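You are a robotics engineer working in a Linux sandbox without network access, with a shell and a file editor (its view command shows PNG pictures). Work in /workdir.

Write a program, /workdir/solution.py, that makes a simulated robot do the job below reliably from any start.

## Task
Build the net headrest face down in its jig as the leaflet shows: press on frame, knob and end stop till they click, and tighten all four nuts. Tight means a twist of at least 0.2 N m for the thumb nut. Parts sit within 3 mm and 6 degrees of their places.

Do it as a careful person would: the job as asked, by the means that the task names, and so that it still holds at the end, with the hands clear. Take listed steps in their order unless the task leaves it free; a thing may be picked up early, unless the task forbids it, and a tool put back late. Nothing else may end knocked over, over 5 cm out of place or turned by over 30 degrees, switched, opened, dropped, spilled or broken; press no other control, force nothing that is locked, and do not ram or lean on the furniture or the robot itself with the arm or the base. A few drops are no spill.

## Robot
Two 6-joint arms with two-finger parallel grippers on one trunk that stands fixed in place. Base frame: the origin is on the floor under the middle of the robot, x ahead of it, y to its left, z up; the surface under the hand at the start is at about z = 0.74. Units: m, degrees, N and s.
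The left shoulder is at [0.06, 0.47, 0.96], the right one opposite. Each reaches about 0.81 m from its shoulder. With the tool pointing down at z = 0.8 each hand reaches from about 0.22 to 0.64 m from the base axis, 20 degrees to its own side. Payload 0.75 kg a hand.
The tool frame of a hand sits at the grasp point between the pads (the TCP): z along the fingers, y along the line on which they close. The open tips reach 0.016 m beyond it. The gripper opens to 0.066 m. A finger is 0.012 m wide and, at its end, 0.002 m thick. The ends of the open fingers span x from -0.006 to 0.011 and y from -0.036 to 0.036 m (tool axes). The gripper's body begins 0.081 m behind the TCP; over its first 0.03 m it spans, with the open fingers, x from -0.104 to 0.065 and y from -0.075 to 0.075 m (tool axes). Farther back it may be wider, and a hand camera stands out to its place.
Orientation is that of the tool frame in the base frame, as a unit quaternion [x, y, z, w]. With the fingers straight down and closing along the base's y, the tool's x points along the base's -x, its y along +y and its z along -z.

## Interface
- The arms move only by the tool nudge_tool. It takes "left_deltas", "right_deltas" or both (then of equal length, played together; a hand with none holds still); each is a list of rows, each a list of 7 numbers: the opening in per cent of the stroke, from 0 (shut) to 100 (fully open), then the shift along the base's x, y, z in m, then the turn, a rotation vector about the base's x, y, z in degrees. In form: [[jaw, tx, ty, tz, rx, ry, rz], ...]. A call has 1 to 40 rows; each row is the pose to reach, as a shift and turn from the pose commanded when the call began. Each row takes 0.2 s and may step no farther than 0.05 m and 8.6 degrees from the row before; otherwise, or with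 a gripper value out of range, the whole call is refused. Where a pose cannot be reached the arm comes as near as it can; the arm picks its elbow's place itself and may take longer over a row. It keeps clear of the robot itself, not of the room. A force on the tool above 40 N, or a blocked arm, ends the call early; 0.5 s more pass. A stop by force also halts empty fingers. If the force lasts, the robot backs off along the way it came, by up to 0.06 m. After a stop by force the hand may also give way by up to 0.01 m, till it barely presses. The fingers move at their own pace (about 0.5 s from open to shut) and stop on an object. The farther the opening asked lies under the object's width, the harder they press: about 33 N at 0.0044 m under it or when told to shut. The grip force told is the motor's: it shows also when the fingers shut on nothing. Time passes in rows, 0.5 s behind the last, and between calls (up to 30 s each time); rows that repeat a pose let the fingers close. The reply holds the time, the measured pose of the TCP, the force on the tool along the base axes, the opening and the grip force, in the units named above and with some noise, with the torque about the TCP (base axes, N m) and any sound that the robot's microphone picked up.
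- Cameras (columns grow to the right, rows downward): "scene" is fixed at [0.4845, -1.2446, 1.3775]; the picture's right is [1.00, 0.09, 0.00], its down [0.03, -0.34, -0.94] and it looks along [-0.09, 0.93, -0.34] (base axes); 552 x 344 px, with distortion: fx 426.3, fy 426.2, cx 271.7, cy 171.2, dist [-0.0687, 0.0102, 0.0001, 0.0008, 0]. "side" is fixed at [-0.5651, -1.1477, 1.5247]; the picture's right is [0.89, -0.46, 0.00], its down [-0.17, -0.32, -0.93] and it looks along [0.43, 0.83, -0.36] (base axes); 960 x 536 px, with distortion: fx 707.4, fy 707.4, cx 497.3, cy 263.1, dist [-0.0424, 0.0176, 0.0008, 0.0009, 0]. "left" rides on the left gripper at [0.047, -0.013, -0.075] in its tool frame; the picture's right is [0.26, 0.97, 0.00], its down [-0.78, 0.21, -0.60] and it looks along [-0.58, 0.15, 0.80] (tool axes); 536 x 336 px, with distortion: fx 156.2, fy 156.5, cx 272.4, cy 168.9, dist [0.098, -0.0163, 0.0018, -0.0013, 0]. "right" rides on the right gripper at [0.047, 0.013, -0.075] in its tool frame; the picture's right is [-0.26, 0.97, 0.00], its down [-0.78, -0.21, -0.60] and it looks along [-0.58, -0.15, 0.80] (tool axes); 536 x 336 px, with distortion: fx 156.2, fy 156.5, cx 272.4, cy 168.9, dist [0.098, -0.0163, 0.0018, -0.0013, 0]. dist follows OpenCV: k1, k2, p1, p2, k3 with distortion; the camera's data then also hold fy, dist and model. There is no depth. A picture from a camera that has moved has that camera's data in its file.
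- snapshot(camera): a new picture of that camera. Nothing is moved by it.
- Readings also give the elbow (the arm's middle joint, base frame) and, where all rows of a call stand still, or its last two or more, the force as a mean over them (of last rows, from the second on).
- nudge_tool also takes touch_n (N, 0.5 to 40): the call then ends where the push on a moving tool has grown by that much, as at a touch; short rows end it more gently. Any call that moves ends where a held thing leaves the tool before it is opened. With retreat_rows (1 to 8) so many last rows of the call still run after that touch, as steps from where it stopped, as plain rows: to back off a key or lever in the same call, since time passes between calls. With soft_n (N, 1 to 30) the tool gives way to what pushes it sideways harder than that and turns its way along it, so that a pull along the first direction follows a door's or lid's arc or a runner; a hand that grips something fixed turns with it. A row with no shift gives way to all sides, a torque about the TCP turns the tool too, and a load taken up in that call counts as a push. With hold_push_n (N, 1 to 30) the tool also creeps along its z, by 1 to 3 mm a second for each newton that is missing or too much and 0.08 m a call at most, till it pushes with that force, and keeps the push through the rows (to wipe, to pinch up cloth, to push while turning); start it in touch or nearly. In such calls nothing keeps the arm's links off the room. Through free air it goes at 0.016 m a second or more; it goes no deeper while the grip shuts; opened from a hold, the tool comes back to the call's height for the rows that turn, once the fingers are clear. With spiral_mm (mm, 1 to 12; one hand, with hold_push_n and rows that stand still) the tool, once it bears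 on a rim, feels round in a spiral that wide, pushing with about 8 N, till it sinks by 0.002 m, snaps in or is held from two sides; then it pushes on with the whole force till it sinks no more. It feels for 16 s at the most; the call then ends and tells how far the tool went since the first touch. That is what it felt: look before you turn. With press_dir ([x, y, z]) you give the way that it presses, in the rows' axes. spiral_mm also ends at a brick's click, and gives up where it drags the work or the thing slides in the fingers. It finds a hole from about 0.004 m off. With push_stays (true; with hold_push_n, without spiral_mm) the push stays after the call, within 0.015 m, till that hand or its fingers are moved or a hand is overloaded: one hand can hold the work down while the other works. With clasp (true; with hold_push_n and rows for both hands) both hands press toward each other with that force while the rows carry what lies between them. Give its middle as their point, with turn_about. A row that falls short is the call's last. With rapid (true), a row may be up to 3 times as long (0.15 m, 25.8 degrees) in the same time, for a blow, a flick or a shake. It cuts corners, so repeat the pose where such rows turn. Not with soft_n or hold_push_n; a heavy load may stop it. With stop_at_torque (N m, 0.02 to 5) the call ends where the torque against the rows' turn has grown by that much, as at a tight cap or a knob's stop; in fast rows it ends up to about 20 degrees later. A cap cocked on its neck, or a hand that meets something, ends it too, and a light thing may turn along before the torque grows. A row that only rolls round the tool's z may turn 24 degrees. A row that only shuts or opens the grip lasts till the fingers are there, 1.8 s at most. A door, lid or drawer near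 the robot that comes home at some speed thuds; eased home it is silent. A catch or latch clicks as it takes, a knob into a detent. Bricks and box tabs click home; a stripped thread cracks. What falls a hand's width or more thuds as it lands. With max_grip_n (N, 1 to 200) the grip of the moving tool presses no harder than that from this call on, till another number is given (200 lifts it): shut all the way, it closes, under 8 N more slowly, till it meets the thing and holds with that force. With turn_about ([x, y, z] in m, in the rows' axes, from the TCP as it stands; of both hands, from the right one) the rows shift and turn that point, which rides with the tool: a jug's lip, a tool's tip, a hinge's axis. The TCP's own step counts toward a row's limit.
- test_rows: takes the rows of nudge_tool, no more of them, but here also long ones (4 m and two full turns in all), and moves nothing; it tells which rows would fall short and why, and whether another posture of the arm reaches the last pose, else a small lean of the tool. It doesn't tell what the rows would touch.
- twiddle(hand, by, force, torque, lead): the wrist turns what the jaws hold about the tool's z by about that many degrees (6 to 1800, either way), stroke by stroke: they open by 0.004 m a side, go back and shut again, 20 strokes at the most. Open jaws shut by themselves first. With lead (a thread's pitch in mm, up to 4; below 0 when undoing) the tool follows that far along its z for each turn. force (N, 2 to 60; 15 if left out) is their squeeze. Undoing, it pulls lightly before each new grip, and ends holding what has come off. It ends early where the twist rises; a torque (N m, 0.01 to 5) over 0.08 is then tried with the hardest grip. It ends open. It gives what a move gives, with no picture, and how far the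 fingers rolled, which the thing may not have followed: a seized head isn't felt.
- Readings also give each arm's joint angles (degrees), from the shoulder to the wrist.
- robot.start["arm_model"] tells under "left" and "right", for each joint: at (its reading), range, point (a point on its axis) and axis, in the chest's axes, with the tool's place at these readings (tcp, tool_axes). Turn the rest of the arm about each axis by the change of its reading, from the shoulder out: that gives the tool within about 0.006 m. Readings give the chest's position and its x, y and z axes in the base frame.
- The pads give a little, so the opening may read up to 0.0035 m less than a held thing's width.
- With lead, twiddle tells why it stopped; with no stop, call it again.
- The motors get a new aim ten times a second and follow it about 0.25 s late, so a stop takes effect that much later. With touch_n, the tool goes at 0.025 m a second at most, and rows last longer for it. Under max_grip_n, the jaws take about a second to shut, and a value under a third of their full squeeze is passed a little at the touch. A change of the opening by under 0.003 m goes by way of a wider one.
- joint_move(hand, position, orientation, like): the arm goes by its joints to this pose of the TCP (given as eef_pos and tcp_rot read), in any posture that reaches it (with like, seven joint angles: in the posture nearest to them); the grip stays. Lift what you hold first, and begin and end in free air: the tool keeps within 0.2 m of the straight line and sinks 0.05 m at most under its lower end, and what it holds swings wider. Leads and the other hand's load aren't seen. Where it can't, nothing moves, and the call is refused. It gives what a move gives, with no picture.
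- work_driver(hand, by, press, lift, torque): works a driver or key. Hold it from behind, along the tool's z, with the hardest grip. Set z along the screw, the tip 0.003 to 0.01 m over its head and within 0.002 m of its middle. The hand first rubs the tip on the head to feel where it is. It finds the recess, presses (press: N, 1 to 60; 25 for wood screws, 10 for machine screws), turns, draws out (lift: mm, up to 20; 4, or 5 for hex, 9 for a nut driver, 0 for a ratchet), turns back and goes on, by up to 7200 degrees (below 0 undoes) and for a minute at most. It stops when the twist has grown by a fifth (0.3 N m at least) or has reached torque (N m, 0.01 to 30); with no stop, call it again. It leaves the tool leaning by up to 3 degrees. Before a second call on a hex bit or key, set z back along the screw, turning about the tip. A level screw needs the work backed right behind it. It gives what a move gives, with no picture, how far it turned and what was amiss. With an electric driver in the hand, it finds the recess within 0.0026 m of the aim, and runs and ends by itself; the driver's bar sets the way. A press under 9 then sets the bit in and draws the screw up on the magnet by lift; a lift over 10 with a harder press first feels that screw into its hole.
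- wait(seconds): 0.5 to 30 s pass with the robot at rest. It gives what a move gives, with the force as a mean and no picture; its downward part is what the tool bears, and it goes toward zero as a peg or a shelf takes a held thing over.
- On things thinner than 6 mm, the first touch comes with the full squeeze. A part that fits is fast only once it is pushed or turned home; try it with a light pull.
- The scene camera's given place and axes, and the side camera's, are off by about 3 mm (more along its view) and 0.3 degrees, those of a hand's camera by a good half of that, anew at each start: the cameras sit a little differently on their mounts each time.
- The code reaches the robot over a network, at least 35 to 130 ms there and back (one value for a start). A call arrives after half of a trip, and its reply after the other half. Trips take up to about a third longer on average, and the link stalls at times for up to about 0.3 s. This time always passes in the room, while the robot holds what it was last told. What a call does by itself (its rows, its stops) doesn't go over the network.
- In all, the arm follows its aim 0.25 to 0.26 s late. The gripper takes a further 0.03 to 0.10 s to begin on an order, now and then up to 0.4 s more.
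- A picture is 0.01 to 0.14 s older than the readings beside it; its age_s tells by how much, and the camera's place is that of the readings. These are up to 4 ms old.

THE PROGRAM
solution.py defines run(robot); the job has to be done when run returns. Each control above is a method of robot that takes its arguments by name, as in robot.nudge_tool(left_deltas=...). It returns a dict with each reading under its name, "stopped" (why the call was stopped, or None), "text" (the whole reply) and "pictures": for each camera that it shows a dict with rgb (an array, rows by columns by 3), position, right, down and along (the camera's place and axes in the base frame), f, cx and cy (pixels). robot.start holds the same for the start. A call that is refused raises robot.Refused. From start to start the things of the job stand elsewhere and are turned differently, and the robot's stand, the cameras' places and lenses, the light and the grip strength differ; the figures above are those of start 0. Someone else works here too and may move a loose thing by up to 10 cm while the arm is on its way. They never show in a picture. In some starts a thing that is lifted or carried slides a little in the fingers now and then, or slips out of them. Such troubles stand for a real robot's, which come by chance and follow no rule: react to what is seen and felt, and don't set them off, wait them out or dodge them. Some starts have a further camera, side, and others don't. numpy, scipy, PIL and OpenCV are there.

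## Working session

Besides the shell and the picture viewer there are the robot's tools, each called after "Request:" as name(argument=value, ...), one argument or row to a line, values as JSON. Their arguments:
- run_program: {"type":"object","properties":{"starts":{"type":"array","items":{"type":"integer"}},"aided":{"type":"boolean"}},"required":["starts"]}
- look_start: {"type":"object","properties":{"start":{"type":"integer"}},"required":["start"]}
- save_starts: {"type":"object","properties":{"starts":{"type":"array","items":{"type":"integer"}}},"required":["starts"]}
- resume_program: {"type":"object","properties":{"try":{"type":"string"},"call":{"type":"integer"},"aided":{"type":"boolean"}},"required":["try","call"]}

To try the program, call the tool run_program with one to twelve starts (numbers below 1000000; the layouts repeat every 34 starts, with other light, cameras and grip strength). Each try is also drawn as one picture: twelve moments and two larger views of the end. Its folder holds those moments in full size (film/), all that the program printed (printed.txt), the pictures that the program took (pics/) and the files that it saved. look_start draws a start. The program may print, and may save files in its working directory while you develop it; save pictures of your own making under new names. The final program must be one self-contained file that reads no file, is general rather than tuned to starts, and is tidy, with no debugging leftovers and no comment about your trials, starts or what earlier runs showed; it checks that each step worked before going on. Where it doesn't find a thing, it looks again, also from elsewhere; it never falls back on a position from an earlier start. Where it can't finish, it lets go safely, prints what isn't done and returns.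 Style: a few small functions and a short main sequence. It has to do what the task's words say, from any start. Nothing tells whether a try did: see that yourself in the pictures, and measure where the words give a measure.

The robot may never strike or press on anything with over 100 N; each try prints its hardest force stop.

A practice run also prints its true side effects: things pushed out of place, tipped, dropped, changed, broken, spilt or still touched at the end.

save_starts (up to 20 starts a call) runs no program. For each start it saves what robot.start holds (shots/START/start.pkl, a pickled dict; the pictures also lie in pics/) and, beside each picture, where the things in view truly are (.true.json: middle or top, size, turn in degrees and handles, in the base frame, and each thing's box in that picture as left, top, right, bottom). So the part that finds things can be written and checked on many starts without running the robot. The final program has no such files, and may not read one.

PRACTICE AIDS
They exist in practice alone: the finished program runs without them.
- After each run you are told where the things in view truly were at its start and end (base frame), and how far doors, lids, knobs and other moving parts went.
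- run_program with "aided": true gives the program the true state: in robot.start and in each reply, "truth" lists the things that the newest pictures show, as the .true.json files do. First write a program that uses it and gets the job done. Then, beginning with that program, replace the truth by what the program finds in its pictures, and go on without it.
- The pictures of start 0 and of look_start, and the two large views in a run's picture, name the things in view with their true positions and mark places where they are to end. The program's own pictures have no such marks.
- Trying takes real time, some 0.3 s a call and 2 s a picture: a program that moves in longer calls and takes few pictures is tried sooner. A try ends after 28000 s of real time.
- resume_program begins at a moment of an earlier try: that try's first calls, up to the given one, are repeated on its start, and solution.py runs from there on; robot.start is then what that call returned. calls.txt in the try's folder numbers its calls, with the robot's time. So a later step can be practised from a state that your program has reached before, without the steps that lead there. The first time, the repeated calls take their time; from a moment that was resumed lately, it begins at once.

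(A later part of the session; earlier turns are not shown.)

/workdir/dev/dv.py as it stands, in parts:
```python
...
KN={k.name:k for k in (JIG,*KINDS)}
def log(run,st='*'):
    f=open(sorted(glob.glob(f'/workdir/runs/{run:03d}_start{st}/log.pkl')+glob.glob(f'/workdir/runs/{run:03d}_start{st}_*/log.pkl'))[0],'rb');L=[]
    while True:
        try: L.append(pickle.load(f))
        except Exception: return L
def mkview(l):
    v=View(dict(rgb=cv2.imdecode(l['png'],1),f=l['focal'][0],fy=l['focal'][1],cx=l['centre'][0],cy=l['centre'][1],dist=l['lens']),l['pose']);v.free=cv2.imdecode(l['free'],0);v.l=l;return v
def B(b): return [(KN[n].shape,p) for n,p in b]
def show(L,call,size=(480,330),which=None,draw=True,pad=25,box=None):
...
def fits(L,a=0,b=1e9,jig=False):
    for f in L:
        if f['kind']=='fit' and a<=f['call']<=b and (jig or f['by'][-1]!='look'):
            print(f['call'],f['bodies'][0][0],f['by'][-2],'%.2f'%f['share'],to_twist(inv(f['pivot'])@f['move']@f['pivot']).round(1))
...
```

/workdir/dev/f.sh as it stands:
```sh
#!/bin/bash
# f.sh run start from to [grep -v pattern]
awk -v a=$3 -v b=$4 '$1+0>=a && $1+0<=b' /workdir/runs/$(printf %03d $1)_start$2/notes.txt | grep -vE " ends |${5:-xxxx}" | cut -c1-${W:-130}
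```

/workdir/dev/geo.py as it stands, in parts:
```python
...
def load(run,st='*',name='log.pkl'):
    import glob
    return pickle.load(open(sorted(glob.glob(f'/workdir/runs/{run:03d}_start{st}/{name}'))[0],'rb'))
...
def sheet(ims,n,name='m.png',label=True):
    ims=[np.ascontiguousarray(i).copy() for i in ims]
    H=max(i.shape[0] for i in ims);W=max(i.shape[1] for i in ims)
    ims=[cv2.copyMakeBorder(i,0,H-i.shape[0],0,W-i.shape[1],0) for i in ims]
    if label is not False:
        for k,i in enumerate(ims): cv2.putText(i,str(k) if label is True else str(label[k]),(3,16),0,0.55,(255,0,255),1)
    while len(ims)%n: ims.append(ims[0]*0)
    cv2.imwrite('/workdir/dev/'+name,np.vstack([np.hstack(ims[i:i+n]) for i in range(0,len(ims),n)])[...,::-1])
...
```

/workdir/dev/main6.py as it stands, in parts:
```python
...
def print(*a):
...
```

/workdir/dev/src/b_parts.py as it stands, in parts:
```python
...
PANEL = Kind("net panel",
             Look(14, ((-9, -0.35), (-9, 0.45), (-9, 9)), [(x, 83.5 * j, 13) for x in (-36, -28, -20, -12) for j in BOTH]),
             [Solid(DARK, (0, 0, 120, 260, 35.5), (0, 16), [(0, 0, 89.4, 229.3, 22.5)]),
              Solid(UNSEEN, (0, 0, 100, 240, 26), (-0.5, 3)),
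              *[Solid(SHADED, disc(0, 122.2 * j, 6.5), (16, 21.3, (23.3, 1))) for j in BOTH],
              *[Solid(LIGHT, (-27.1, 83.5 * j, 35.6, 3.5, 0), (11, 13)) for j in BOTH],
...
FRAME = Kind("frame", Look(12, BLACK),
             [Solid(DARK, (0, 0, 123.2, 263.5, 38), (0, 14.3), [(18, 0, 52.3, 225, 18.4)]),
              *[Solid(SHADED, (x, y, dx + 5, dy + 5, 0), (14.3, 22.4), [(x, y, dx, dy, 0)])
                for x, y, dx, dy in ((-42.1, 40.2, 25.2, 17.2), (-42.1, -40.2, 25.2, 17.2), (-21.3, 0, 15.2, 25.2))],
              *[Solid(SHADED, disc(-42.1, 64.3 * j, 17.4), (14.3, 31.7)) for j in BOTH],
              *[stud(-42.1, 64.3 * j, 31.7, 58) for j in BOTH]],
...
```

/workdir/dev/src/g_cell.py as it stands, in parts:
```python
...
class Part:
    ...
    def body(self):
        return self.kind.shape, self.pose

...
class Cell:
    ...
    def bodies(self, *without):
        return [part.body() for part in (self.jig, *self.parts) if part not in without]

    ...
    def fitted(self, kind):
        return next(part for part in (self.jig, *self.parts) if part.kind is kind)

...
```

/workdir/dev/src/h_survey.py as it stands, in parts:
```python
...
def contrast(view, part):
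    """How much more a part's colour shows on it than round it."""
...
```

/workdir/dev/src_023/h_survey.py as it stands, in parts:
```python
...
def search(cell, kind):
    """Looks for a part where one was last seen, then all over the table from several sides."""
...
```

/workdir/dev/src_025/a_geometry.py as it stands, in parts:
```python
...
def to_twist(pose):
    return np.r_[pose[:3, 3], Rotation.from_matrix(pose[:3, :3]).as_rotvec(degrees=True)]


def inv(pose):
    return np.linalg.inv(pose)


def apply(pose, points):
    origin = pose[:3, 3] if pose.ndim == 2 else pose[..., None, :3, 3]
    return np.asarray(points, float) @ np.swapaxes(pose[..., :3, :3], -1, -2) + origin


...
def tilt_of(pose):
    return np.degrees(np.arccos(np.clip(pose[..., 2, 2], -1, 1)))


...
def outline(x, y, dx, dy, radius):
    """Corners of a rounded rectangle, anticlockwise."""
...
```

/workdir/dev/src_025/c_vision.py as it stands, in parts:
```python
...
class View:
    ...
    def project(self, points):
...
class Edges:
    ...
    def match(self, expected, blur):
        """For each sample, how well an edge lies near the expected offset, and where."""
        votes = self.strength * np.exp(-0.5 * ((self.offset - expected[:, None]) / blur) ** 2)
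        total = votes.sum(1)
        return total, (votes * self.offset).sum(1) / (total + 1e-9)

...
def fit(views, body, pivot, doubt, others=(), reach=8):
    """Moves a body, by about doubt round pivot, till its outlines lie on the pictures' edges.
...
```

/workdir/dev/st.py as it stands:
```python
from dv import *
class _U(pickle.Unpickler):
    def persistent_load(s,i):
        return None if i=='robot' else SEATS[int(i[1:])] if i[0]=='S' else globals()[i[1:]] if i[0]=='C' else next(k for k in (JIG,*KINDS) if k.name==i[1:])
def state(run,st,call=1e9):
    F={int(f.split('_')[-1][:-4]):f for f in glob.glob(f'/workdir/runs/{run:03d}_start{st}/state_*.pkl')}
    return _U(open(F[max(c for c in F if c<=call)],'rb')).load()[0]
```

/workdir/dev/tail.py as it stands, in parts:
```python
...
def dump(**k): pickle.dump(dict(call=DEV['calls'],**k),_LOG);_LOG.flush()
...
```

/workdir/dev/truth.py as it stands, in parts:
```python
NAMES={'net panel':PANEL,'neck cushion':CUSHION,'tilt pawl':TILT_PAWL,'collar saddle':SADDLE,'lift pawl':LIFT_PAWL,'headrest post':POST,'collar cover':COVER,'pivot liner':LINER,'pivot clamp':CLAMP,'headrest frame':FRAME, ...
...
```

```bash
cd /workdir/dev; cat > q.py <<'E'
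from st import *
L=log(26,65)
sheet([show(L,c,box=(205,95,335,185),size=(400,277),draw=False) for c in (483,494,530,564,575,578)],3)
for l in L:
    for t in (l.get('r',{}).get('truth') or []):
        if t['name']=='thumb nut' and (484<l['call']<534 or 574<l['call']<580) and l['kind']=='nudge_tool' and t['centre'][1]>-.16: print(l['call'],np.array(t['centre'])*1e3-[580,-180,740],t['tilt'],t['size'] if l['call'] in(489,576) else '',l['r']['right_ft_force'])
E
python q.py | sed -n '1,10p;24,40p'
```

```text
488 [-21.  21. 127.] 1  [-12.3, -9.0, -0.8]
489 [-43.  68. 121.] 1 [0.026, 0.026, 0.014] [0.1, 1.0, 2.4]
491 [-39.  64. 105.] 1  [-0.3, -0.3, 2.2]
493 [-38.  65.  96.] 1  [-1.5, -0.5, 1.9]
495 [-37.  64.  91.] 1  [3.5, 3.9, 8.3]
496 [-36.  65.  91.] 1  [-2.8, -2.5, 3.0]
498 [-35.  65.  91.] 4  [10.0, 8.5, -1.9]
500 [-39.  65.  97.] 5  [1.1, -0.3, 2.2]
502 [-37.  65.  90.] 5  [5.8, 4.3, 10.4]
503 [-37.  65.  90.] 5  [-10.0, -7.3, 5.4]
528 [-37.  64.  90.] 5  [1.7, 1.6, 8.5]
529 [-36.  65.  90.] 5  [-9.1, -8.4, 4.4]
531 [14. 72. 19.] 180  [-5.5, -5.4, -2.1]
532 [14. 72. 19.] 180  [4.0, 2.3, -3.2]
576 [14. 72. 19.] 180 [0.026, 0.026, 0.014] [3.8, 5.4, 8.6]
577 [14. 72. 19.] 180  [-3.9, -3.8, 1.2]
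579 [14. 72. 19.] 180  [3.4, 3.6, -0.2]
```

View /workdir/dev/m.png

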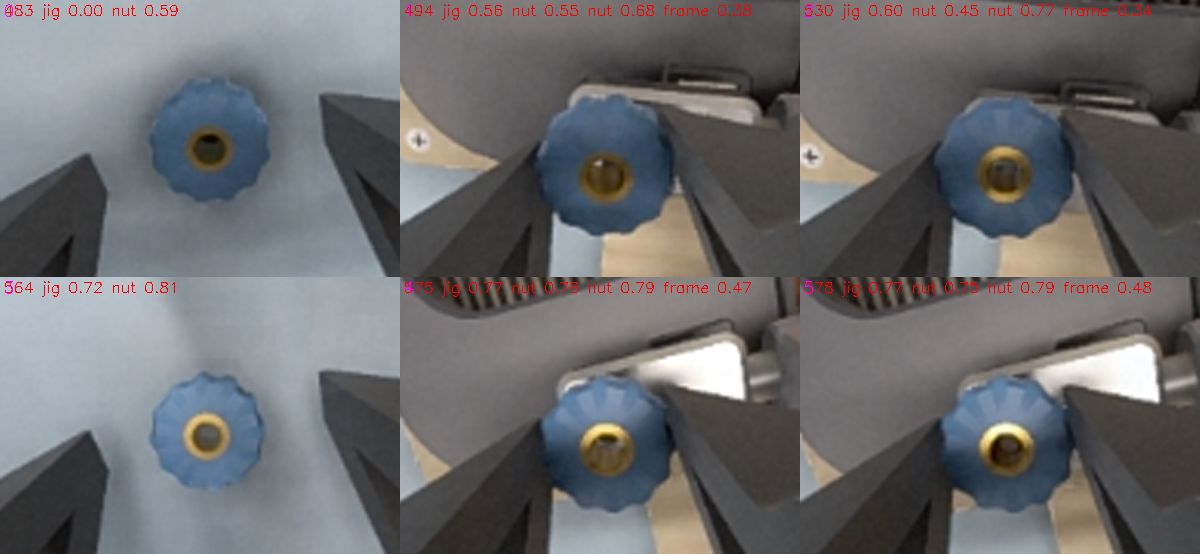

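```bash
cd /workdir/dev; grep -E "rest|truth" ../runs/026_start65/notes.txt | sed -n 5,6p; cat > q.py <<'E'
from st import *
L=log(26,65);c=state(26,65,477)
print(to_twist(c.fitted(FRAME).pose),to_twist(c.fitted(PANEL).pose))
fits(L,490,497,True);fits(L,571,575,True)
sheet([show(L,c,size=(640,400)) for c in (490,494,533,575)],2)
E
python q.py | grep -v track_held
```

```text
189 456s rest [0.7 1.3 0.3 -0.1 0.3 -0.0] 0.60
189 456s truth [1.0 1.0 55.0] 0.00 0 [26.0 84.0]
[ 1.26  0.66 26.   -0.    0.   -0.03] [ 0.69 -0.54 10.   -0.    0.    0.03]
490 jig sight 0.79 [ 0.2 -0.   0.  -0.  -0.  -0.1]
490 frame sight 0.36 [ 0.4  0.5 -0.4 -0.1 -0.1 -0.1]
492 jig sight 0.82 [-0.  -0.1 -0.3  0.  -0.1 -0. ]
492 frame sight 0.36 [-1.   0.4 -0.4 -0.1 -0.2 -0.4]
494 jig sight 0.56 [-0.1 -0.1 -0.1  0.  -0.  -0.1]
494 frame sight 0.38 [-0.5  1.  -0.1  0.2 -0.   0.4]
497 jig sight 0.64 [-0.2 -0.1 -0.2  0.1 -0.  -0.1]
497 frame sight 0.32 [-0.9  0.6 -0.5 -0.2  0.  -0.6]
571 jig sight 0.74 [-0.5  0.1 -0.3 -0.   0.1 -0. ]
571 frame sight 0.54 [ 1.3  0.3 -0.8  0.  -0.2  0.4]
573 jig sight 0.79 [-0.1 -0.2 -0.1 -0.   0.   0. ]
573 frame sight 0.51 [ 1.1  0.4 -0.6  0.  -0.1  0.3]
575 jig sight 0.77 [-0.3 -0.2 -0.1 -0.   0.1  0. ]
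575 frame sight 0.47 [ 1.   0.3 -0.6  0.  -0.1  0.3]
```

View /workdir/dev/m.png

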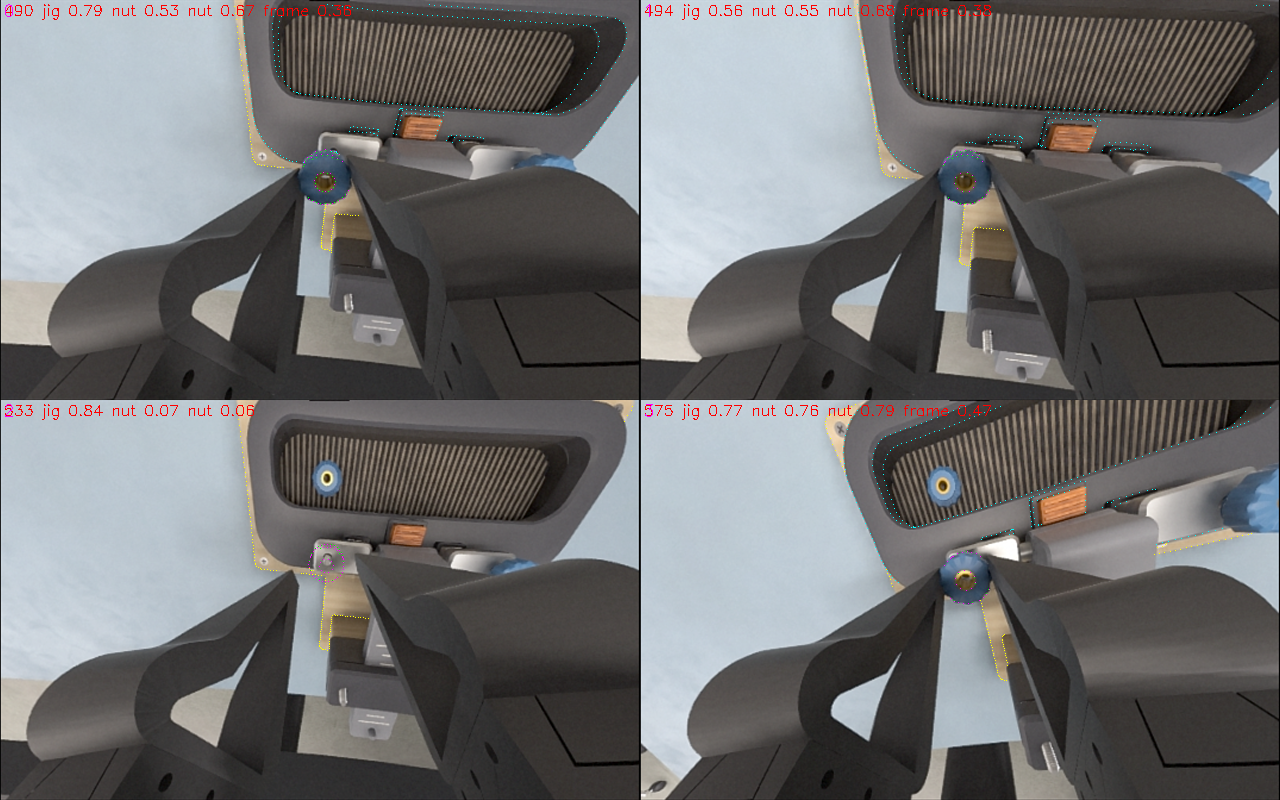

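```bash
cd /workdir/dev; cat > q.py <<'E'
from st import *
L=log(26,65);last=None
for l in L:
    for t in (l.get('r',{}).get('truth') or []):
        if 'frame' in t['name'] and 440<l['call']<600:
            k=(tuple(np.round(np.array(t['centre'])*1e3-[580,-180,740])),t['tilt'],t['yaw'],tuple(t['foot_top_z']))
            if k!=last: print(l['call'],np.array(k[0]),k[1:]);last=k
for l in L:
    if l['kind']=='follow' and (l['call'] in (465,467,469,470,489,491,493,495,570,572,574,576)):
        print(l['call'],l['q'],l['tool'][:3,3],l['err'][:3])
for c in (455,477,540,581): print(c,state(26,65,c).calibration.values[[0,1,2,*range(21,39)]])
E
python q.py
```

```text
441 [ 0.  1. 55.] (0, -90.0, (0.766, 0.824))
498 [ 0.  0. 55.] (0, -90.0, (0.766, 0.824))
502 [ 0.  1. 55.] (0, -90.0, (0.766, 0.824))
577 [ 1.  1. 55.] (0, -90.0, (0.766, 0.824))
470 [25.82 48.53 55.23 -1.33 83.03 27.1 ] [-39.36 -63.63 106.45] [-0.25 -0.03 -0.84]
489 [  39.93   50.09   47.74   -8.16   73.96 -157.15] [-46.6   66.81 130.52] [-3.11  3.08 -1.19]
491 [  39.21   51.16   48.61   -7.57   72.21 -157.7 ] [-42.98  62.75 115.22] [ 0.57 -0.38  0.89]
493 [  39.1    51.83   49.2    -7.3    70.65 -157.17] [-41.69  63.51 105.73] [ 0.52 -0.26 -0.65]
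495 [  39.13   51.96   50.06   -7.85   69.29 -158.09] [-40.38  62.72 100.32] [ 2.25 -0.35  3.94]
570 [  42.31   45.9    56.46  -17.45   65.67 -131.03] [-44.82  63.13 132.86] [ 0.23 -1.9   0.53]
572 [  42.27   46.92   58.15  -17.15   63.17 -131.29] [-46.54  63.42 113.97] [-0.29 -1.28 -0.61]
574 [  42.12   47.74   58.1   -16.88   62.63 -131.27] [-45.9   63.28 106.08] [ 0.07 -1.38 -0.69]
576 [  42.44   48.17   59.24  -17.87   60.56 -130.01] [-45.92  64.8   97.08] [0.12 0.04 0.56]
455 [ 578.41 -176.9    -0.07   -1.45   -0.89    0.92    4.63   -0.51   -3.64    0.      0.02   -0.01   -0.21   -0.16   -0.     -0.34   -1.68    3.     -0.12   -0.06   -0.05]
477 [ 578.41 -176.92   -0.07   -1.45   -0.9     0.93    4.63   -0.52   -3.64    0.      0.03   -0.01   -0.21   -0.15   -0.     -0.34   -1.7     3.02   -0.12   -0.06   -0.05]
540 [ 578.42 -176.9    -0.06   -1.45   -0.92    0.93    4.63   -0.5    -3.64    0.      0.03   -0.02   -0.22   -0.14   -0.     -0.32   -1.73    3.08   -0.13   -0.06   -0.05]
581 [ 578.45 -176.93   -0.07   -1.45   -0.89    0.86    4.63   -0.48   -3.64    0.      0.02   -0.     -0.2    -0.14   -0.     -0.28   -1.76    3.12   -0.12   -0.06   -0.06]
```

```bash
cd /workdir/dev; cat > q.py <<'E'
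from st import *
L=log(26,65);c=state(26,65,477);cal=c.calibration
for l in L:
    if l['kind']=='follow': last=l
    if l['kind']=='view' and l['call'] in (467,469,471,474,477,490,492,494,497,504,513,522,530,533,535,571,575):
        v=mkview(l);out=[]
        for part in (c.jig,c.fitted(FRAME)):
            mv,sh,_=fit([v],part.body(),v.pose,[3,3,3,1,1,1],c.bodies(part),14);out+=[to_twist(inv(v.pose)@mv@v.pose).round(1),round(sh,2)]
        print(l['call'],*out,(l['joints']-last['q']).round(1),l['focal'][0])
E
python q.py
```

```text
467 [ 0.5 -0.4 -0.8 -0.2 -0.1 -0.1] 0.73 [-0.2  0.1 -0.2  0.1  0.1 -0.5] 0.59 [-0.  -0.   0.1  0.1 -0.1 -0. ] 156.2
469 [ 1.5  1.1 -0.8  0.2 -0.3 -0.3] 0.77 [-0.1  0.2 -0.5  0.1  0.1 -0.5] 0.58 [ 0. -0. -0.  0. -0.  0.] 156.2
471 [ 1.   0.3 -0.8 -0.  -0.2 -0.2] 0.76 [ 0.6  0.9 -0.3  0.3 -0.1 -0.8] 0.56 [ 0.   0.  -0.   0.1 -0.  -0. ] 156.2
474 [-0.7  1.6 -1.3  0.3  0.3  0.1] 0.74 [-3.6  2.7 -1.1  1.   1.2  0. ] 0.57 [-0.  -0.   0.1  0.1 -0.1 -0. ] 156.2
477 [ 1.1  0.2 -0.8 -0.1 -0.2 -0.2] 0.73 [-0.4  0.1 -0.2  0.1  0.1 -0.5] 0.57 [-0.  -0.   0.1  0.1 -0.1 -0. ] 156.2
490 [ 1.4 -0.2  0.3 -0.  -0.4 -0.2] 0.67 [ 1.  -4.4 -1.8 -1.4 -0.2  0.2] 0.38 [ 0.  -0.1  0.2 -0.2 -0.2  0.1] 156.2
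492 [ 1.2 -0.1 -0.7  0.  -0.4 -0.1] 0.75 [ 0.1 -3.5 -1.1 -0.9 -0.1  0.4] 0.37 [ 0.  -0.   0.1 -0.1 -0.1  0.1] 156.2
494 [ 0.  -0.3 -0.  -0.  -0.1 -0.2] 0.53 [ 2.2 -1.8  0.2 -0.3 -0.3 -0.8] 0.38 [ 0.  -0.1  0.2 -0.1 -0.2  0.1] 156.2
497 [ 0.4 -0.  -0.5  0.1 -0.2 -0.2] 0.65 [ 3.5  0.2  1.3  0.7 -1.1 -0.2] 0.35 [ 0.  -0.1  0.2 -0.1 -0.2  0.1] 156.2
504 [ 0.6 -1.1  0.6 -0.2 -0.2 -0.1] 0.49 [ 2.5 -4.7 -0.8 -1.2 -0.5 -0.7] 0.39 [ 0.  -0.   0.1 -0.1 -0.2  0.1] 156.2
513 [ 1.3 -0.6 -0.4 -0.  -0.4 -0.1] 0.56 [ 2.4 -7.8 -2.  -2.7 -0.9 -0.4] 0.35 [ 0.1 -0.   0.  -0.1 -0.1  0.1] 156.2
522 [ 0.6 -0.6  0.7 -0.1 -0.1 -0.3] 0.56 [ 2.1 -7.  -1.7 -2.2 -0.4 -0.7] 0.4 [ 0.  -0.   0.1 -0.1 -0.2  0. ] 156.2
530 [ 0.1 -1.4  1.3 -0.3 -0.1 -0.1] 0.53 [ 1.4  1.9  3.2 -0.7 -0.4 -0.8] 0.41 [ 0.  -0.1  0.2 -0.2 -0.2  0. ] 156.2
533 [-0.5  0.1 -0.1  0.   0.1 -0. ] 0.84 [-0.7  0.8  1.6  0.1  0.3 -0.2] 0.53 [ 0.  -0.1  0.1 -0.1 -0.1  0.1] 156.2
535 [ 0.7 -1.8 -0.6 -0.2 -0.5  0.5] 0.68 [-1.1  0.8 -1.2  0.3  0.6  0.3] 0.58 [-0.  -0.   0.1 -0.1 -0.  -0.1] 156.2
571 [-1.3 -0.1 -0.1 -0.   0.3  0.1] 0.69 [-0.5 -0.4  1.3 -0.3  0.4 -0.2] 0.55 [ 0.   0.   0.1 -0.1 -0.2  0.1] 156.2
575 [ 0.8 -0.7 -0.1 -0.2 -0.3 -0. ] 0.66 [ 0.3 -2.2  0.4 -0.8  0.4 -1. ] 0.4 [ 0.   0.   0.  -0.1 -0.1  0.1] 156.2
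```

```bash
cd /workdir/dev; cat > q.py <<'E'
from st import *
L=log(26,65);c=state(26,65,477)
T=[]
for call in (490,533):
    l=[l for l in L if l['kind']=='view' and l['call']==call][0];v=mkview(l);k=3.2;o=np.array([-180*k,0])
    im=cv2.warpAffine((255*(v.rgb/255)**0.7).astype('u1'),np.array([[k,0,o[0]],[0,k,o[1]]]),(640,720),flags=cv2.INTER_CUBIC)
    for p,col in zip([c.jig]+[p for p in c.parts if p.seat and p.kind is not PANEL],itertools.cycle([(255,255,0),(0,255,0),(0,255,255),(255,0,255)])):
        for u in (v.project(v.outline(*p.body(),c.bodies(p))[:,:3])*k+o).round().astype(int): cv2.circle(im,tuple(map(int,u)),1,col,-1)
    T.append(im);print(v.pose[:3,3],l['lens'],l['centre'])
sheet(T,2)
E
python q.py
```

```text
[-10.22  68.22 208.8 ] [ 0.1  -0.02  0.   -0.    0.  ] [272.4 168.9]
[ -5.26  63.83 220.88] [ 0.1  -0.02  0.   -0.    0.  ] [272.4 168.9]
```

View /workdir/dev/m.png

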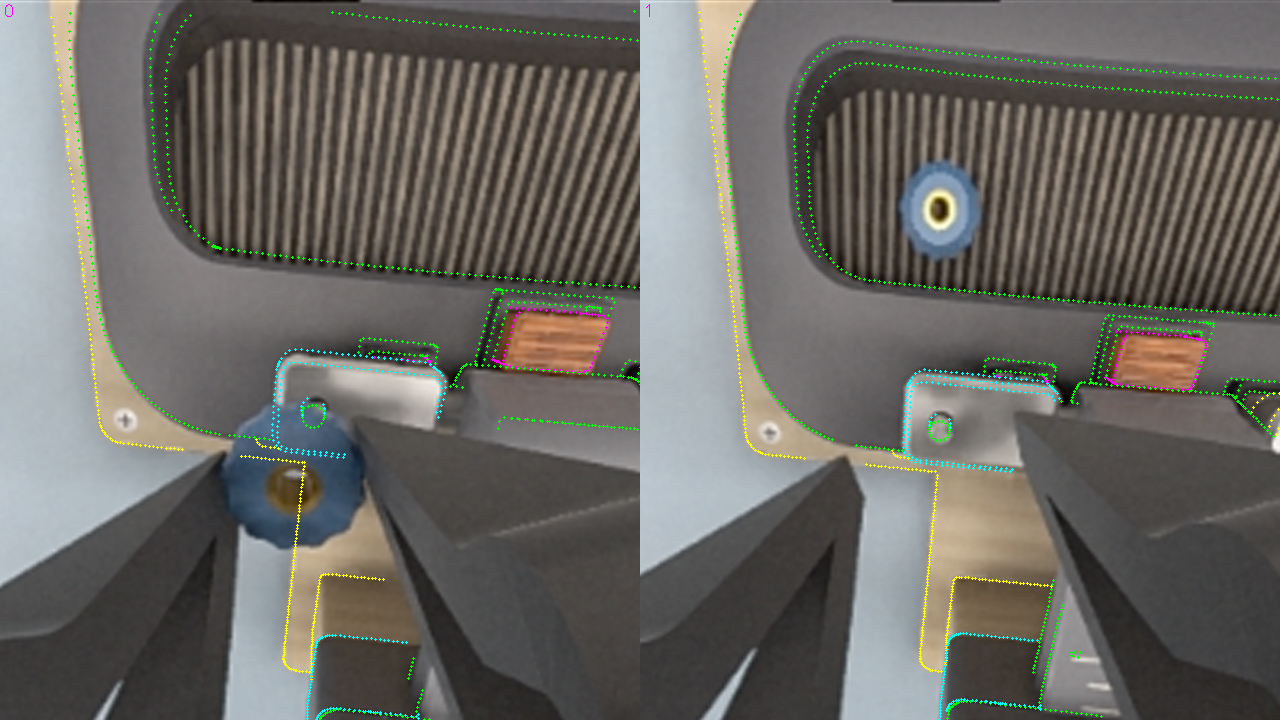

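```bash
cd /workdir/dev; cat hs.py | head -40; cat truth.py; ls ../runs | tr '\n' ' ' | sed 's/_start/:/g'; df -h /workdir | tail -1
```

```text
import re,sys,glob
for f in sorted(glob.glob(f'/workdir/runs/{int(sys.argv[1]):03d}_start*/notes.txt')):
    last=None;n=0
    for l in open(f):
        if ' plan ' in l: name=' '.join(l.split('[')[0].split()[3:-1])+' ['+l.split('[')[2];last=None;n=0
        m=re.match(r'(\d+) \d+s held (\[.*?\]) (\S+) (\[.*?\]) (\S+)',l)
        if m:
            a,b=float(m[3]),float(m[5])
            if (b>a+.12 or (last and max(a,b)<.6*last)) and n<3: print(f.split('start')[1][:-10],name,m[1],'%.2f'%(last or 0),a,b,m[4]);n+=1
            last=max(a,b)
NAMES={'net panel':PANEL,'neck cushion':CUSHION,'tilt pawl':TILT_PAWL,'collar saddle':SADDLE,'lift pawl':LIFT_PAWL,'headrest post':POST,'collar cover':COVER,'pivot liner':LINER,'pivot clamp':CLAMP,'headrest frame':FRAME,'coat knob':KNOB,'end stop':END_STOP,'thumb nut':NUT}
def true_pose(t):
    k=NAMES[t['name']];return levelled(k,shift(z=740)@k.rest,_tp(t,k))
def _tp(t,k):
    return shift(t['centre'][0]*1e3,t['centre'][1]*1e3,740)@turn('z',t['yaw']+90+180*(k is CLAMP))@shift(90*(k is POST))@(shift(z=12)@turn('y',-8.9)@shift(z=-12) if k is POST else np.eye(4))
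002:1 004:0 005:16 006:16 007:0 007:1 007:2 007:3 008:0 008:1 009:0 010:0 010:16 010:3 011:0 011:3 012:0 012:16 013:0 014:0 014:16 014:27 015:16 015:27 016:16 017:16 018:16 019:16 020:16 021:16 021:2 021:27 021:31 021:4 021:8 022:1 022:15 022:18 022:24 022:26 022:28 022:29 022:31 022:36 022:4 023:35 023:36 023:42 023:52 023:58 023:60 023:61 023:63 024:37 024:39 024:44 024:45 024:49 024:50 025:40 025:43 025:46 025:47 025:48 025:51 025:53 025:54 026:55 026:56 026:57 026:59 026:62 026:64 026:65 026:70 /dev/vda        252G  6.5G   75G   8% /
```

```bash
cd /workdir/dev; cat > hd.py <<'E'
from st import *
import re,os
def build(runs):
    D=[]
    for f in sorted(glob.glob(f'/workdir/runs/{runs}_start*/log.pkl')):
        run,s=map(int,re.search(r'(\d+)_start(\d+)/',f).groups());L=log(run,s);J=None;n=0;prev=None
        for l in L:
            if l['kind']=='survey': J=np.r_[np.array([t for t in l['truth'] if t['name']=='headrest post'][0]['centre'][:2])*1e3+[47,395],740]
            if l['kind']=='snapshot': T=l['r'].get('truth') or []
            if l['kind']=='view': V=l
            if l['kind']=='fit' and 'track_held' in l['by'] and l['reach']<20 and J is not None:
                if 'pick_up' in l['by']: n=0;continue
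                n+=1;k=KN[l['bodies'][0][0]];m=apply(l['bodies'][0][1],k.middle)
                C=[(np.array(t['centre'])*1e3-J,t) for t in T if NAMES.get(t['name']) is k];C=[c for c in C if np.linalg.norm(c[0]-m)<25]
                if 'sight' in l['by'] and n in (3,5) and C: D.append(dict(run=run,s=s,n=n,fit=l,view=V,true=C[0][0],tilt=C[0][1]['tilt']))
    return D
if __name__=='__main__':
    D=build('02[3-6]');pickle.dump(D,open('held.pkl','wb'));print(len(D),collections.Counter(d['fit']['bodies'][0][0] for d in D))
E
python hd.py; cat > q.py <<'E'
from st import *
D=pickle.load(open('held.pkl','rb'));R=[]
for d in D:
    f=d['fit'];v=mkview(d['view']);v.pose=f['pose'];body=B(f['bodies'])[0];k=KN[f['bodies'][0][0]];pads=f['pivot'];o=B(f['others'])
    dn=np.r_[pads[2,:3]*[1,0,1],0,0,0];r=dict(k=k.name,id=(d['run'],d['s'],f['call']),n=d['n'],tilt=d['tilt'])
    r['none']=(apply(body[1],k.middle)-d['true'],0,tilt_of(body[1]),0)
    for name,P,reach in (('tight',np.diag(np.square([.8,.6,.25,1,1.5,1])),8),('z1',np.diag(np.square([.8,.6,.25,1,1.5,1]))+np.outer(dn,dn),8),('slid',np.diag(np.square([2,.6,2,1.5,9,1.5]))+16*np.outer(dn,dn),20)):
        mv,sh,_=fit([v],body,pads,P,o,reach);p=mv@body[1];r[name]=(apply(p,k.middle)-d['true'],sh,tilt_of(p),contrast(v,Part(k,p)))
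    R.append(r)
pickle.dump(R,open('held_r.pkl','wb'))
E
time python q.py; cat > q2.py <<'E'
import pickle,numpy as np
np.set_printoptions(precision=1,suppress=True,linewidth=200)
R=pickle.load(open('held_r.pkl','rb'))
for k in sorted({r['k'] for r in R}):
    Q=[r for r in R if r['k']==k and r['id'][1]!=55 and r['tilt']<4 and abs(r['none'][0][2])<5]
    if Q: print(f'{k:10s}',len(Q),*[f"{n} {np.median([r[n][0] for r in Q],0)}±{np.std([r[n][0] for r in Q],0)}" for n in ('none','tight','z1','slid')])
E
python q2.py
```

```text
397 Counter({'liner': 66, 'clamp': 51, 'thumb nut': 51, 'frame': 33, 'net panel': 30, 'tilt pawl': 29, 'cushion': 26, 'lift pawl': 26, 'saddle': 20, 'post': 18, 'cover': 17, 'knob': 17, 'end stop': 13})
clamp      40 none [ 0.1 -0.1 -1.5]±[0.6 0.7 1. ] tight [-0.   0.  -1.3]±[0.6 0.6 0.8] z1 [-0.  -0.  -1.3]±[0.6 0.6 0.7] slid [ 0.   0.  -1.3]±[0.6 0.7 0.9]
cover      15 none [ 0.5  0.3 -0. ]±[0.6 0.7 0.5] tight [ 0.1  0.1 -0. ]±[0.5 0.5 0.5] z1 [ 0.1  0.2 -0. ]±[0.5 0.5 0.5] slid [ 0.1  0.2 -0.1]±[0.5 0.5 0.5]
cushion    24 none [ 0.3 -0.2  0.6]±[0.5 1.1 1.1] tight [0.4 0.1 1.8]±[0.6 1.  0.6] z1 [0.4 0.2 2.2]±[0.5 0.7 0.5] slid [0.4 0.3 2.4]±[0.5 0.7 0.5]
end stop   13 none [ 0.3 -0.3 -0.3]±[0.7 0.8 0.8] tight [ 0.4 -0.7 -0.3]±[0.7 0.8 0.8] z1 [ 0.5 -0.8 -0.4]±[0.7 0.8 0.7] slid [ 0.6 -0.9 -1.3]±[0.8 0.8 0.9]
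frame      29 none [ 0.1  0.2 -0.2]±[0.5 0.7 1.7] tight [ 0.1 -0.   0.5]±[0.4 0.6 0.9] z1 [0.1 0.  0.6]±[0.4 0.5 0.8] slid [ 0.1 -0.   0.4]±[0.4 0.6 0.6]
knob       15 none [ 0.3 -0.2  0. ]±[0.6 0.6 0.5] tight [ 0.3 -0.2  0. ]±[0.6 0.5 0.5] z1 [ 0.4 -0.1  0.9]±[0.6 0.5 0.8] slid [ 0.4 -0.2  1.1]±[0.8 0.9 1.2]
lift pawl  25 none [-0.1  0.1 -0.2]±[0.6 0.7 0.9] tight [ 0.2 -0.1 -0. ]±[0.7 0.5 0.5] z1 [ 0.2 -0.1 -0.3]±[0.7 0.5 0.6] slid [ 0.2 -0.1 -0.5]±[0.7 0.5 0.8]
liner      52 none [ 0.2 -0.  -0.3]±[0.5 0.6 1. ] tight [ 0.1  0.1 -0.4]±[0.4 0.5 0.9] z1 [ 0.1  0.  -0.5]±[0.4 0.6 0.7] slid [ 0.1  0.1 -0.4]±[0.4 0.7 0.8]
net panel  29 none [ 0.7  0.8 -1.8]±[0.6 1.2 1. ] tight [-0.1  1.4 -1.7]±[0.5 1.  0.6] z1 [-0.2  1.3 -2. ]±[0.5 1.  0.5] slid [-0.4  2.1 -2.1]±[0.5 1.1 0.5]
post       17 none [0.3 0.2 0.1]±[0.6 0.6 0.7] tight [ 0.3 -0.   0.4]±[0.6 0.4 0.6] z1 [ 0.3 -0.   0.4]±[0.6 0.4 0.6] slid [ 0.3 -0.   0.3]±[0.6 0.4 0.6]
saddle     19 none [ 0.  -0.4  0.1]±[0.5 0.8 1.1] tight [ 0.  -0.1  0.5]±[0.4 0.7 0.5] z1 [ 0.  -0.1  0.6]±[0.4 0.7 0.5] slid [ 0.1 -0.1  0.6]±[0.4 0.7 0.5]
thumb nut  42 none [ 0.2 -0.1 -0.1]±[0.7 0.6 1. ] tight [0.2 0.  0. ]±[0.7 0.4 0.9] z1 [ 0.2 -0.   0.2]±[0.6 0.4 0.5] slid [0.2 0.  0.6]±[0.6 0.4 0.7]
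tilt pawl  21 none [-0.  -0.1 -0.8]±[0.7 0.6 1.1] tight [ 0.1 -0.1 -0.6]±[0.8 0.5 0.9] z1 [ 0.1 -0.1 -0.6]±[0.9 0.5 1. ] slid [-0.  -0.1  0.2]±[1.  0.5 1.7]
real	0m42.958s
user	1m10.133s
sys	0m0.439s
```

```bash
cd /workdir/dev; grep -E "TROUBLE|== step [0-4] " ../runs/026_start70/notes.txt | cut -c1-130 | head -30; grep -E "TROUBLE" ../runs/026_start56/notes.txt | cut -c1-130
```

```text
39 114s == step 0 net panel cpu 4
114 337s == step 1 cushion cpu 53
137 378s == step 2 frame cpu 56
216 562s TROUBLE the frame has slid too far in the fingers
216 562s == step 2 frame cpu 78
286 721s TROUBLE the frame doesn't go into its place
286 721s == step 2 frame cpu 109
320 821s TROUBLE the frame has slid too far in the fingers
320 821s == step 2 frame cpu 134
374 951s TROUBLE the frame has slid too far in the fingers
374 951s == step 2 frame cpu 161
421 1072s TROUBLE the frame has slid too far in the fingers
421 1072s == step 2 frame cpu 187
479 1209s == step 3 tilt pawl cpu 215
487 1225s TROUBLE the fingers missed the tilt pawl
487 1225s == step 3 tilt pawl cpu 218
528 1346s == step 4 liner cpu 237
780 1825s TROUBLE the thumb nut isn't where it was
77 229s TROUBLE the fingers missed the net panel
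289 681s TROUBLE the right arm was held up (stopped in row 16 (right hand): the held thing left the tool; the com
449 1044s TROUBLE the clamp doesn't sit right
522 1284s TROUBLE the clamp doesn't sit right
```

```bash
cd /workdir/dev; W=135 ./f.sh 26 70 137 320 "seen|at grip|fallen|truth|== step" | head -64; W=135 ./f.sh 26 70 479 487
```

```text
137 378s rest [2.2 0.6 1.1 0.0 -1.1 0.5] 0.78
137 378s plan knob right 1.55 [-5.1 0.0 35.6] [-0.0 0.0 148.0] [-3.4 -282.5 0.0]
145 394s width 26.40 28.00 [0.8 -0.2 0.1 0.0 0.0 -0.1]
147 396s held [-0.4 -0.1 0.2 0.3 -0.8 -0.3] 0.66 [-0.8 -0.2 1.1 0.5 -0.7 -0.4] 0.70
149 403s held [-0.2 -0.0 0.1 0.5 -0.7 -0.4] 0.69 [-0.6 -0.1 1.0 0.8 -0.7 -0.5] 0.71
152 409s plan clamp right 1.63 [0.0 14.6 19.0] [90.0 0.0 -148.0] [-76.0 -313.2 0.0]
161 432s width 25.40 26.00 [-0.2 1.5 1.5 0.5 -0.1 0.0]
163 434s held [0.2 -0.1 -0.1 -0.9 -0.7 -0.5] 0.75 [0.9 0.1 -1.4 -1.2 -3.4 -1.1] 0.78
166 447s held [0.2 -0.1 -0.0 -0.9 -0.5 -0.5] 0.74 [0.7 0.0 -0.9 -1.3 -2.3 -1.1] 0.75
169 452s plan clamp left 4.58 [-0.0 -22.6 20.0] [-90.0 0.0 -148.0] [-262.4 -82.0 0.0]
178 475s width 25.10 26.00 [1.2 -1.7 1.8 -0.2 -0.4 0.0]
180 477s held [0.9 0.3 0.1 0.5 -1.0 0.5] 0.71 [0.9 0.3 0.3 0.8 -1.0 0.7] 0.72
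183 493s held [0.9 0.2 0.1 0.5 -1.3 0.6] 0.73 [1.1 0.2 -0.0 0.9 -1.9 1.0] 0.74
186 499s plan frame left 0.24 [-34.9 4.7 19.9] [90.0 0.0 -164.0] [-178.9 213.5 0.0]
194 515s width 53.60 53.50 [0.4 0.7 0.3 -0.1 -0.2 -0.2]
196 517s held [0.9 -0.1 -0.4 0.1 0.1 -0.1] 0.58 [0.9 -0.1 -0.6 -0.0 0.1 -0.1] 0.58
198 525s held [0.9 -0.2 -0.5 -0.0 0.1 -0.1] 0.57 [0.9 -0.2 -0.8 -0.2 0.2 -0.2] 0.57
201 531s plan frame right 16.30 [-36.2 -68.9 22.4] [-90.0 8.0 -140.0] [0.0 0.0 26.0]
210 554s width 54.20 54.55 [1.5 0.3 0.3 0.2 0.1 -0.1]
212 556s held [1.4 0.7 1.2 0.3 -6.3 -0.1] 0.60 [1.1 0.5 1.7 -0.1 -6.6 -0.3] 0.62
214 560s held [-0.4 -0.8 -0.3 -1.2 -0.8 -0.2] 0.11 [0.9 0.3 2.6 -1.5 -15.7 -1.7] 0.50
216 562s held [0.4 0.1 -0.1 0.1 -2.5 0.4] 0.46 [0.5 0.1 -0.1 0.1 -2.5 0.4] 0.45
216 562s TROUBLE the frame has slid too far in the fingers
219 571s held [0.5 -0.1 -0.2 -0.1 -4.2 0.5] 0.58 [0.6 -0.1 -0.3 -0.1 -4.2 0.5] 0.58
220 573s REPLY nudge_tool stopped in row 8 (right hand): the force on the tool passed its limit at 40 N (the readings are from after th
224 579s held [0.6 -0.1 -0.3 -0.1 -6.4 0.6] 0.56 [0.7 -0.1 -0.4 -0.1 -6.4 0.6] 0.56
225 580s REPLY nudge_tool stopped in row 4 (right hand): the force on the tool passed its limit at 40 N (the readings are from after th
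229 587s held [1.0 -0.2 -0.1 1.1 -3.6 0.9] 0.23 [0.9 -0.2 -0.3 -0.4 -9.7 0.7] 0.56
230 589s REPLY nudge_tool stopped in row 7 (right hand): the force on the tool passed its limit at 40 N (the readings are from after th
246 641s plan frame left 0.20 [-34.9 3.2 19.6] [90.0 0.0 -172.0] [-178.9 213.5 0.0]
254 663s width 53.60 53.50 [-0.9 0.0 -0.7 0.0 -0.1 0.1]
256 665s held [0.0 -0.2 -0.4 0.1 -0.1 0.1] 0.56 [0.0 -0.2 -0.8 -0.2 0.0 0.1] 0.56
258 668s held [0.1 -0.2 -0.5 0.0 -0.1 0.1] 0.59 [0.1 -0.1 -0.7 -0.1 -0.0 0.1] 0.58
261 674s plan frame right 16.43 [-36.2 -68.9 22.4] [-90.0 8.0 -140.0] [0.0 0.0 26.0]
270 696s width 54.60 54.55 [-0.3 -1.6 -3.4 -0.3 0.3 0.1]
272 698s held [0.5 0.6 0.6 -0.4 -0.2 -0.4] 0.63 [0.4 0.4 0.9 -0.7 -0.2 -0.5] 0.63
274 703s held [0.0 -0.8 -0.5 -0.1 -1.3 -0.0] 0.18 [1.6 0.6 0.2 -4.4 -10.4 -4.2] 0.42
276 705s held [1.2 -0.2 0.4 -1.4 -3.9 -2.1] 0.21 [0.8 -0.3 1.9 1.7 -6.6 0.1] 0.22
278 707s held [1.2 -0.5 0.2 -0.7 -3.6 -1.6] 0.23 [0.4 -1.0 3.8 0.2 -5.9 0.1] 0.27
279 709s in [0.0 0.0] [-0.9 1.8 1.8 0.1 0.1 0.2] 9
281 713s held [1.6 0.2 0.2 0.0 -3.5 -1.7] 0.28 [1.3 -0.0 1.4 1.7 -4.0 -0.2] 0.25
281 713s down [1.7 3.4 3.5 0.2 -0.6 0.9] 0.00 0
283 715s held [1.2 -0.2 0.2 2.6 -1.5 0.4] 0.31 [1.2 -0.5 2.0 1.2 -3.6 0.3] 0.25
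284 717s in [-0.3 0.3] [0.1 1.2 4.2 0.3 0.1 0.1] 9
286 721s held [1.5 -0.1 0.5 2.6 -1.0 0.2] 0.28 [1.6 0.3 0.8 3.4 -3.3 -0.2] 0.25
286 721s down [1.4 4.0 5.0 0.8 -0.7 0.8] 0.00 0
286 721s TROUBLE the frame doesn't go into its place
289 729s held [1.8 0.7 0.2 -1.4 -2.3 -2.5] 0.25 [1.5 0.7 1.1 -2.0 -4.1 -3.2] 0.30
305 782s plan frame right 16.43 [-36.2 -68.9 22.4] [-90.0 8.0 -140.0] [0.0 0.0 26.0]
314 811s width 54.20 54.55 [0.3 0.1 0.9 0.3 -0.0 0.1]
316 813s held [1.1 0.4 0.6 -0.1 -6.6 0.0] 0.60 [1.0 0.4 0.8 -0.3 -6.8 -0.1] 0.61
318 819s held [-1.0 -1.0 -0.4 -2.0 -0.3 0.3] 0.13 [0.9 0.1 1.7 -1.7 -16.0 -1.9] 0.52
320 821s held [0.5 0.1 -0.2 0.2 -1.4 0.4] 0.45 [0.5 0.1 -0.3 0.2 -1.4 0.4] 0.45
320 821s TROUBLE the frame has slid too far in the fingers
479 1209s rest [1.4 0.9 -0.7 0.4 1.0 0.1] 0.59
479 1209s truth [0.0 -1.0 55.0] 0.00 0 [26.0 84.0]
479 1209s == step 3 tilt pawl cpu 215
479 1209s plan tilt pawl right 15.09 [-6.6 -3.0 25.9] [-0.0 14.0 140.0] [-21.3 0.0 43.3]
481 1218s seen [1.2 0.8 -0.2 0.1 -0.1 -0.2] 0.78
483 1220s seen [0.3 0.8 -0.2 0.1 -0.0 -1.1] 0.80
485 1222s seen [-0.2 -0.1 0.5 0.2 -0.0 -0.4] 0.71
486 1224s at grip [2.8 -0.2 5.1 0.3 -0.3 -0.1]
487 1225s width 0.00 25.22 [4.9 -0.4 6.6 0.4 -0.5 -0.5]
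487 1225s TROUBLE the fingers missed the tilt pawl
487 1225s truth [-208.0 -55.0 7.0] 249.00 0 [0.0 14.0]
487 1225s == step 3 tilt pawl cpu 218
```

```bash
cd /workdir/dev; cat > sw.py <<'E'
import re,glob,sys
for f in sorted(glob.glob('/workdir/runs/02[1-9]_start*/notes.txt')+glob.glob('/workdir/runs/03*_start*/notes.txt')):
    cur=None
    for l in open(f):
        if ' plan ' in l or '== step' in l or 'TROUBLE' in l:
            if cur and cur[1]>float(sys.argv[2]): print(f.split('/')[3][1:].replace('_start',':'),*cur,'T' if 'TROUBLE' in l else '')
            cur=None
            m=re.match(r'(\d+) \d+s plan '+sys.argv[1]+r' (\w)\w+ (\S+) (\[.*?\]) (\[.*?\])',l)
            if m: cur=[m[1]+m[2],float(m[3]),m[4],m[5]]
        m=re.match(r'\d+ \d+s held (\[.*?\]) (\S+) \[(.*?)\]',l)
        if m and cur and len(cur)<8: cur.append(m[3].split()[4])
E
python sw.py frame 4; python sw.py "net panel" 4
```

```text
23:42 157l 4.72 [-34.9 36.3 19.9] [90.0 0.0 -156.0] 0.3 0.3 0.3 0.3 
24:37 186r 19.31 [-36.5 -66.6 25.0] [90.0 -8.0 140.0] 0.1 0.5 0.6 0.6 
24:44 163l 6.03 [-36.6 21.3 23.5] [90.0 -8.0 -156.0] 0.3 T
25:51 140l 5.94 [-36.4 7.6 23.1] [90.0 -8.0 -148.0] 0.5 0.5 0.4 0.4 
26:55 124l 5.95 [-36.6 6.3 23.5] [90.0 -8.0 -156.0] 0.0 0.1 0.1 0.1 
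26:64 119l 6.02 [-36.6 21.3 23.5] [90.0 -8.0 -156.0] 0.7 0.6 0.6 0.6 
26:70 201r 16.3 [-36.2 -68.9 22.4] [-90.0 8.0 -140.0] -6.6 -15.7 -2.5 T
26:70 261r 16.43 [-36.2 -68.9 22.4] [-90.0 8.0 -140.0] -0.2 -10.4 -6.6 -5.9 T
26:70 305r 16.43 [-36.2 -68.9 22.4] [-90.0 8.0 -140.0] -6.8 -16.0 -1.4 T
26:70 354r 16.37 [-36.2 -68.9 22.4] [-90.0 8.0 -140.0] -6.6 -15.6 -0.8 -0.9 T
26:70 408r 16.47 [-36.2 -68.9 22.4] [-90.0 8.0 -140.0] -7.1 -19.1 T
26:70 451r 17.62 [-36.2 -68.9 22.4] [-90.0 8.0 -140.0] -1.5 -1.9 -2.1 -2.2 
23:36 94l 17.72 [-19.6 123.8 27.9] [180.0 8.0 -148.0] 0.1 0.3 0.2 0.2 
23:61 87r 26.62 [-19.9 123.8 29.2] [-0.0 -8.0 132.0] 0.0 -2.1 
24:37 76l 14.55 [-20.9 122.3 26.3] [180.0 0.0 -140.0] 0.3 0.6 0.5 0.5 
24:39 107l 4.25 [-54.0 3.2 22.6] [90.0 -8.0 -172.0] 1.2 0.1 
26:65 75r 8.16 [-53.9 24.7 22.9] [90.0 -8.0 -164.0] -0.7 -0.3 0.4 0.3 
26:70 91l 17.85 [-19.6 123.8 27.9] [180.0 8.0 -148.0] -0.2 -0.0 -0.0 0.0 
```

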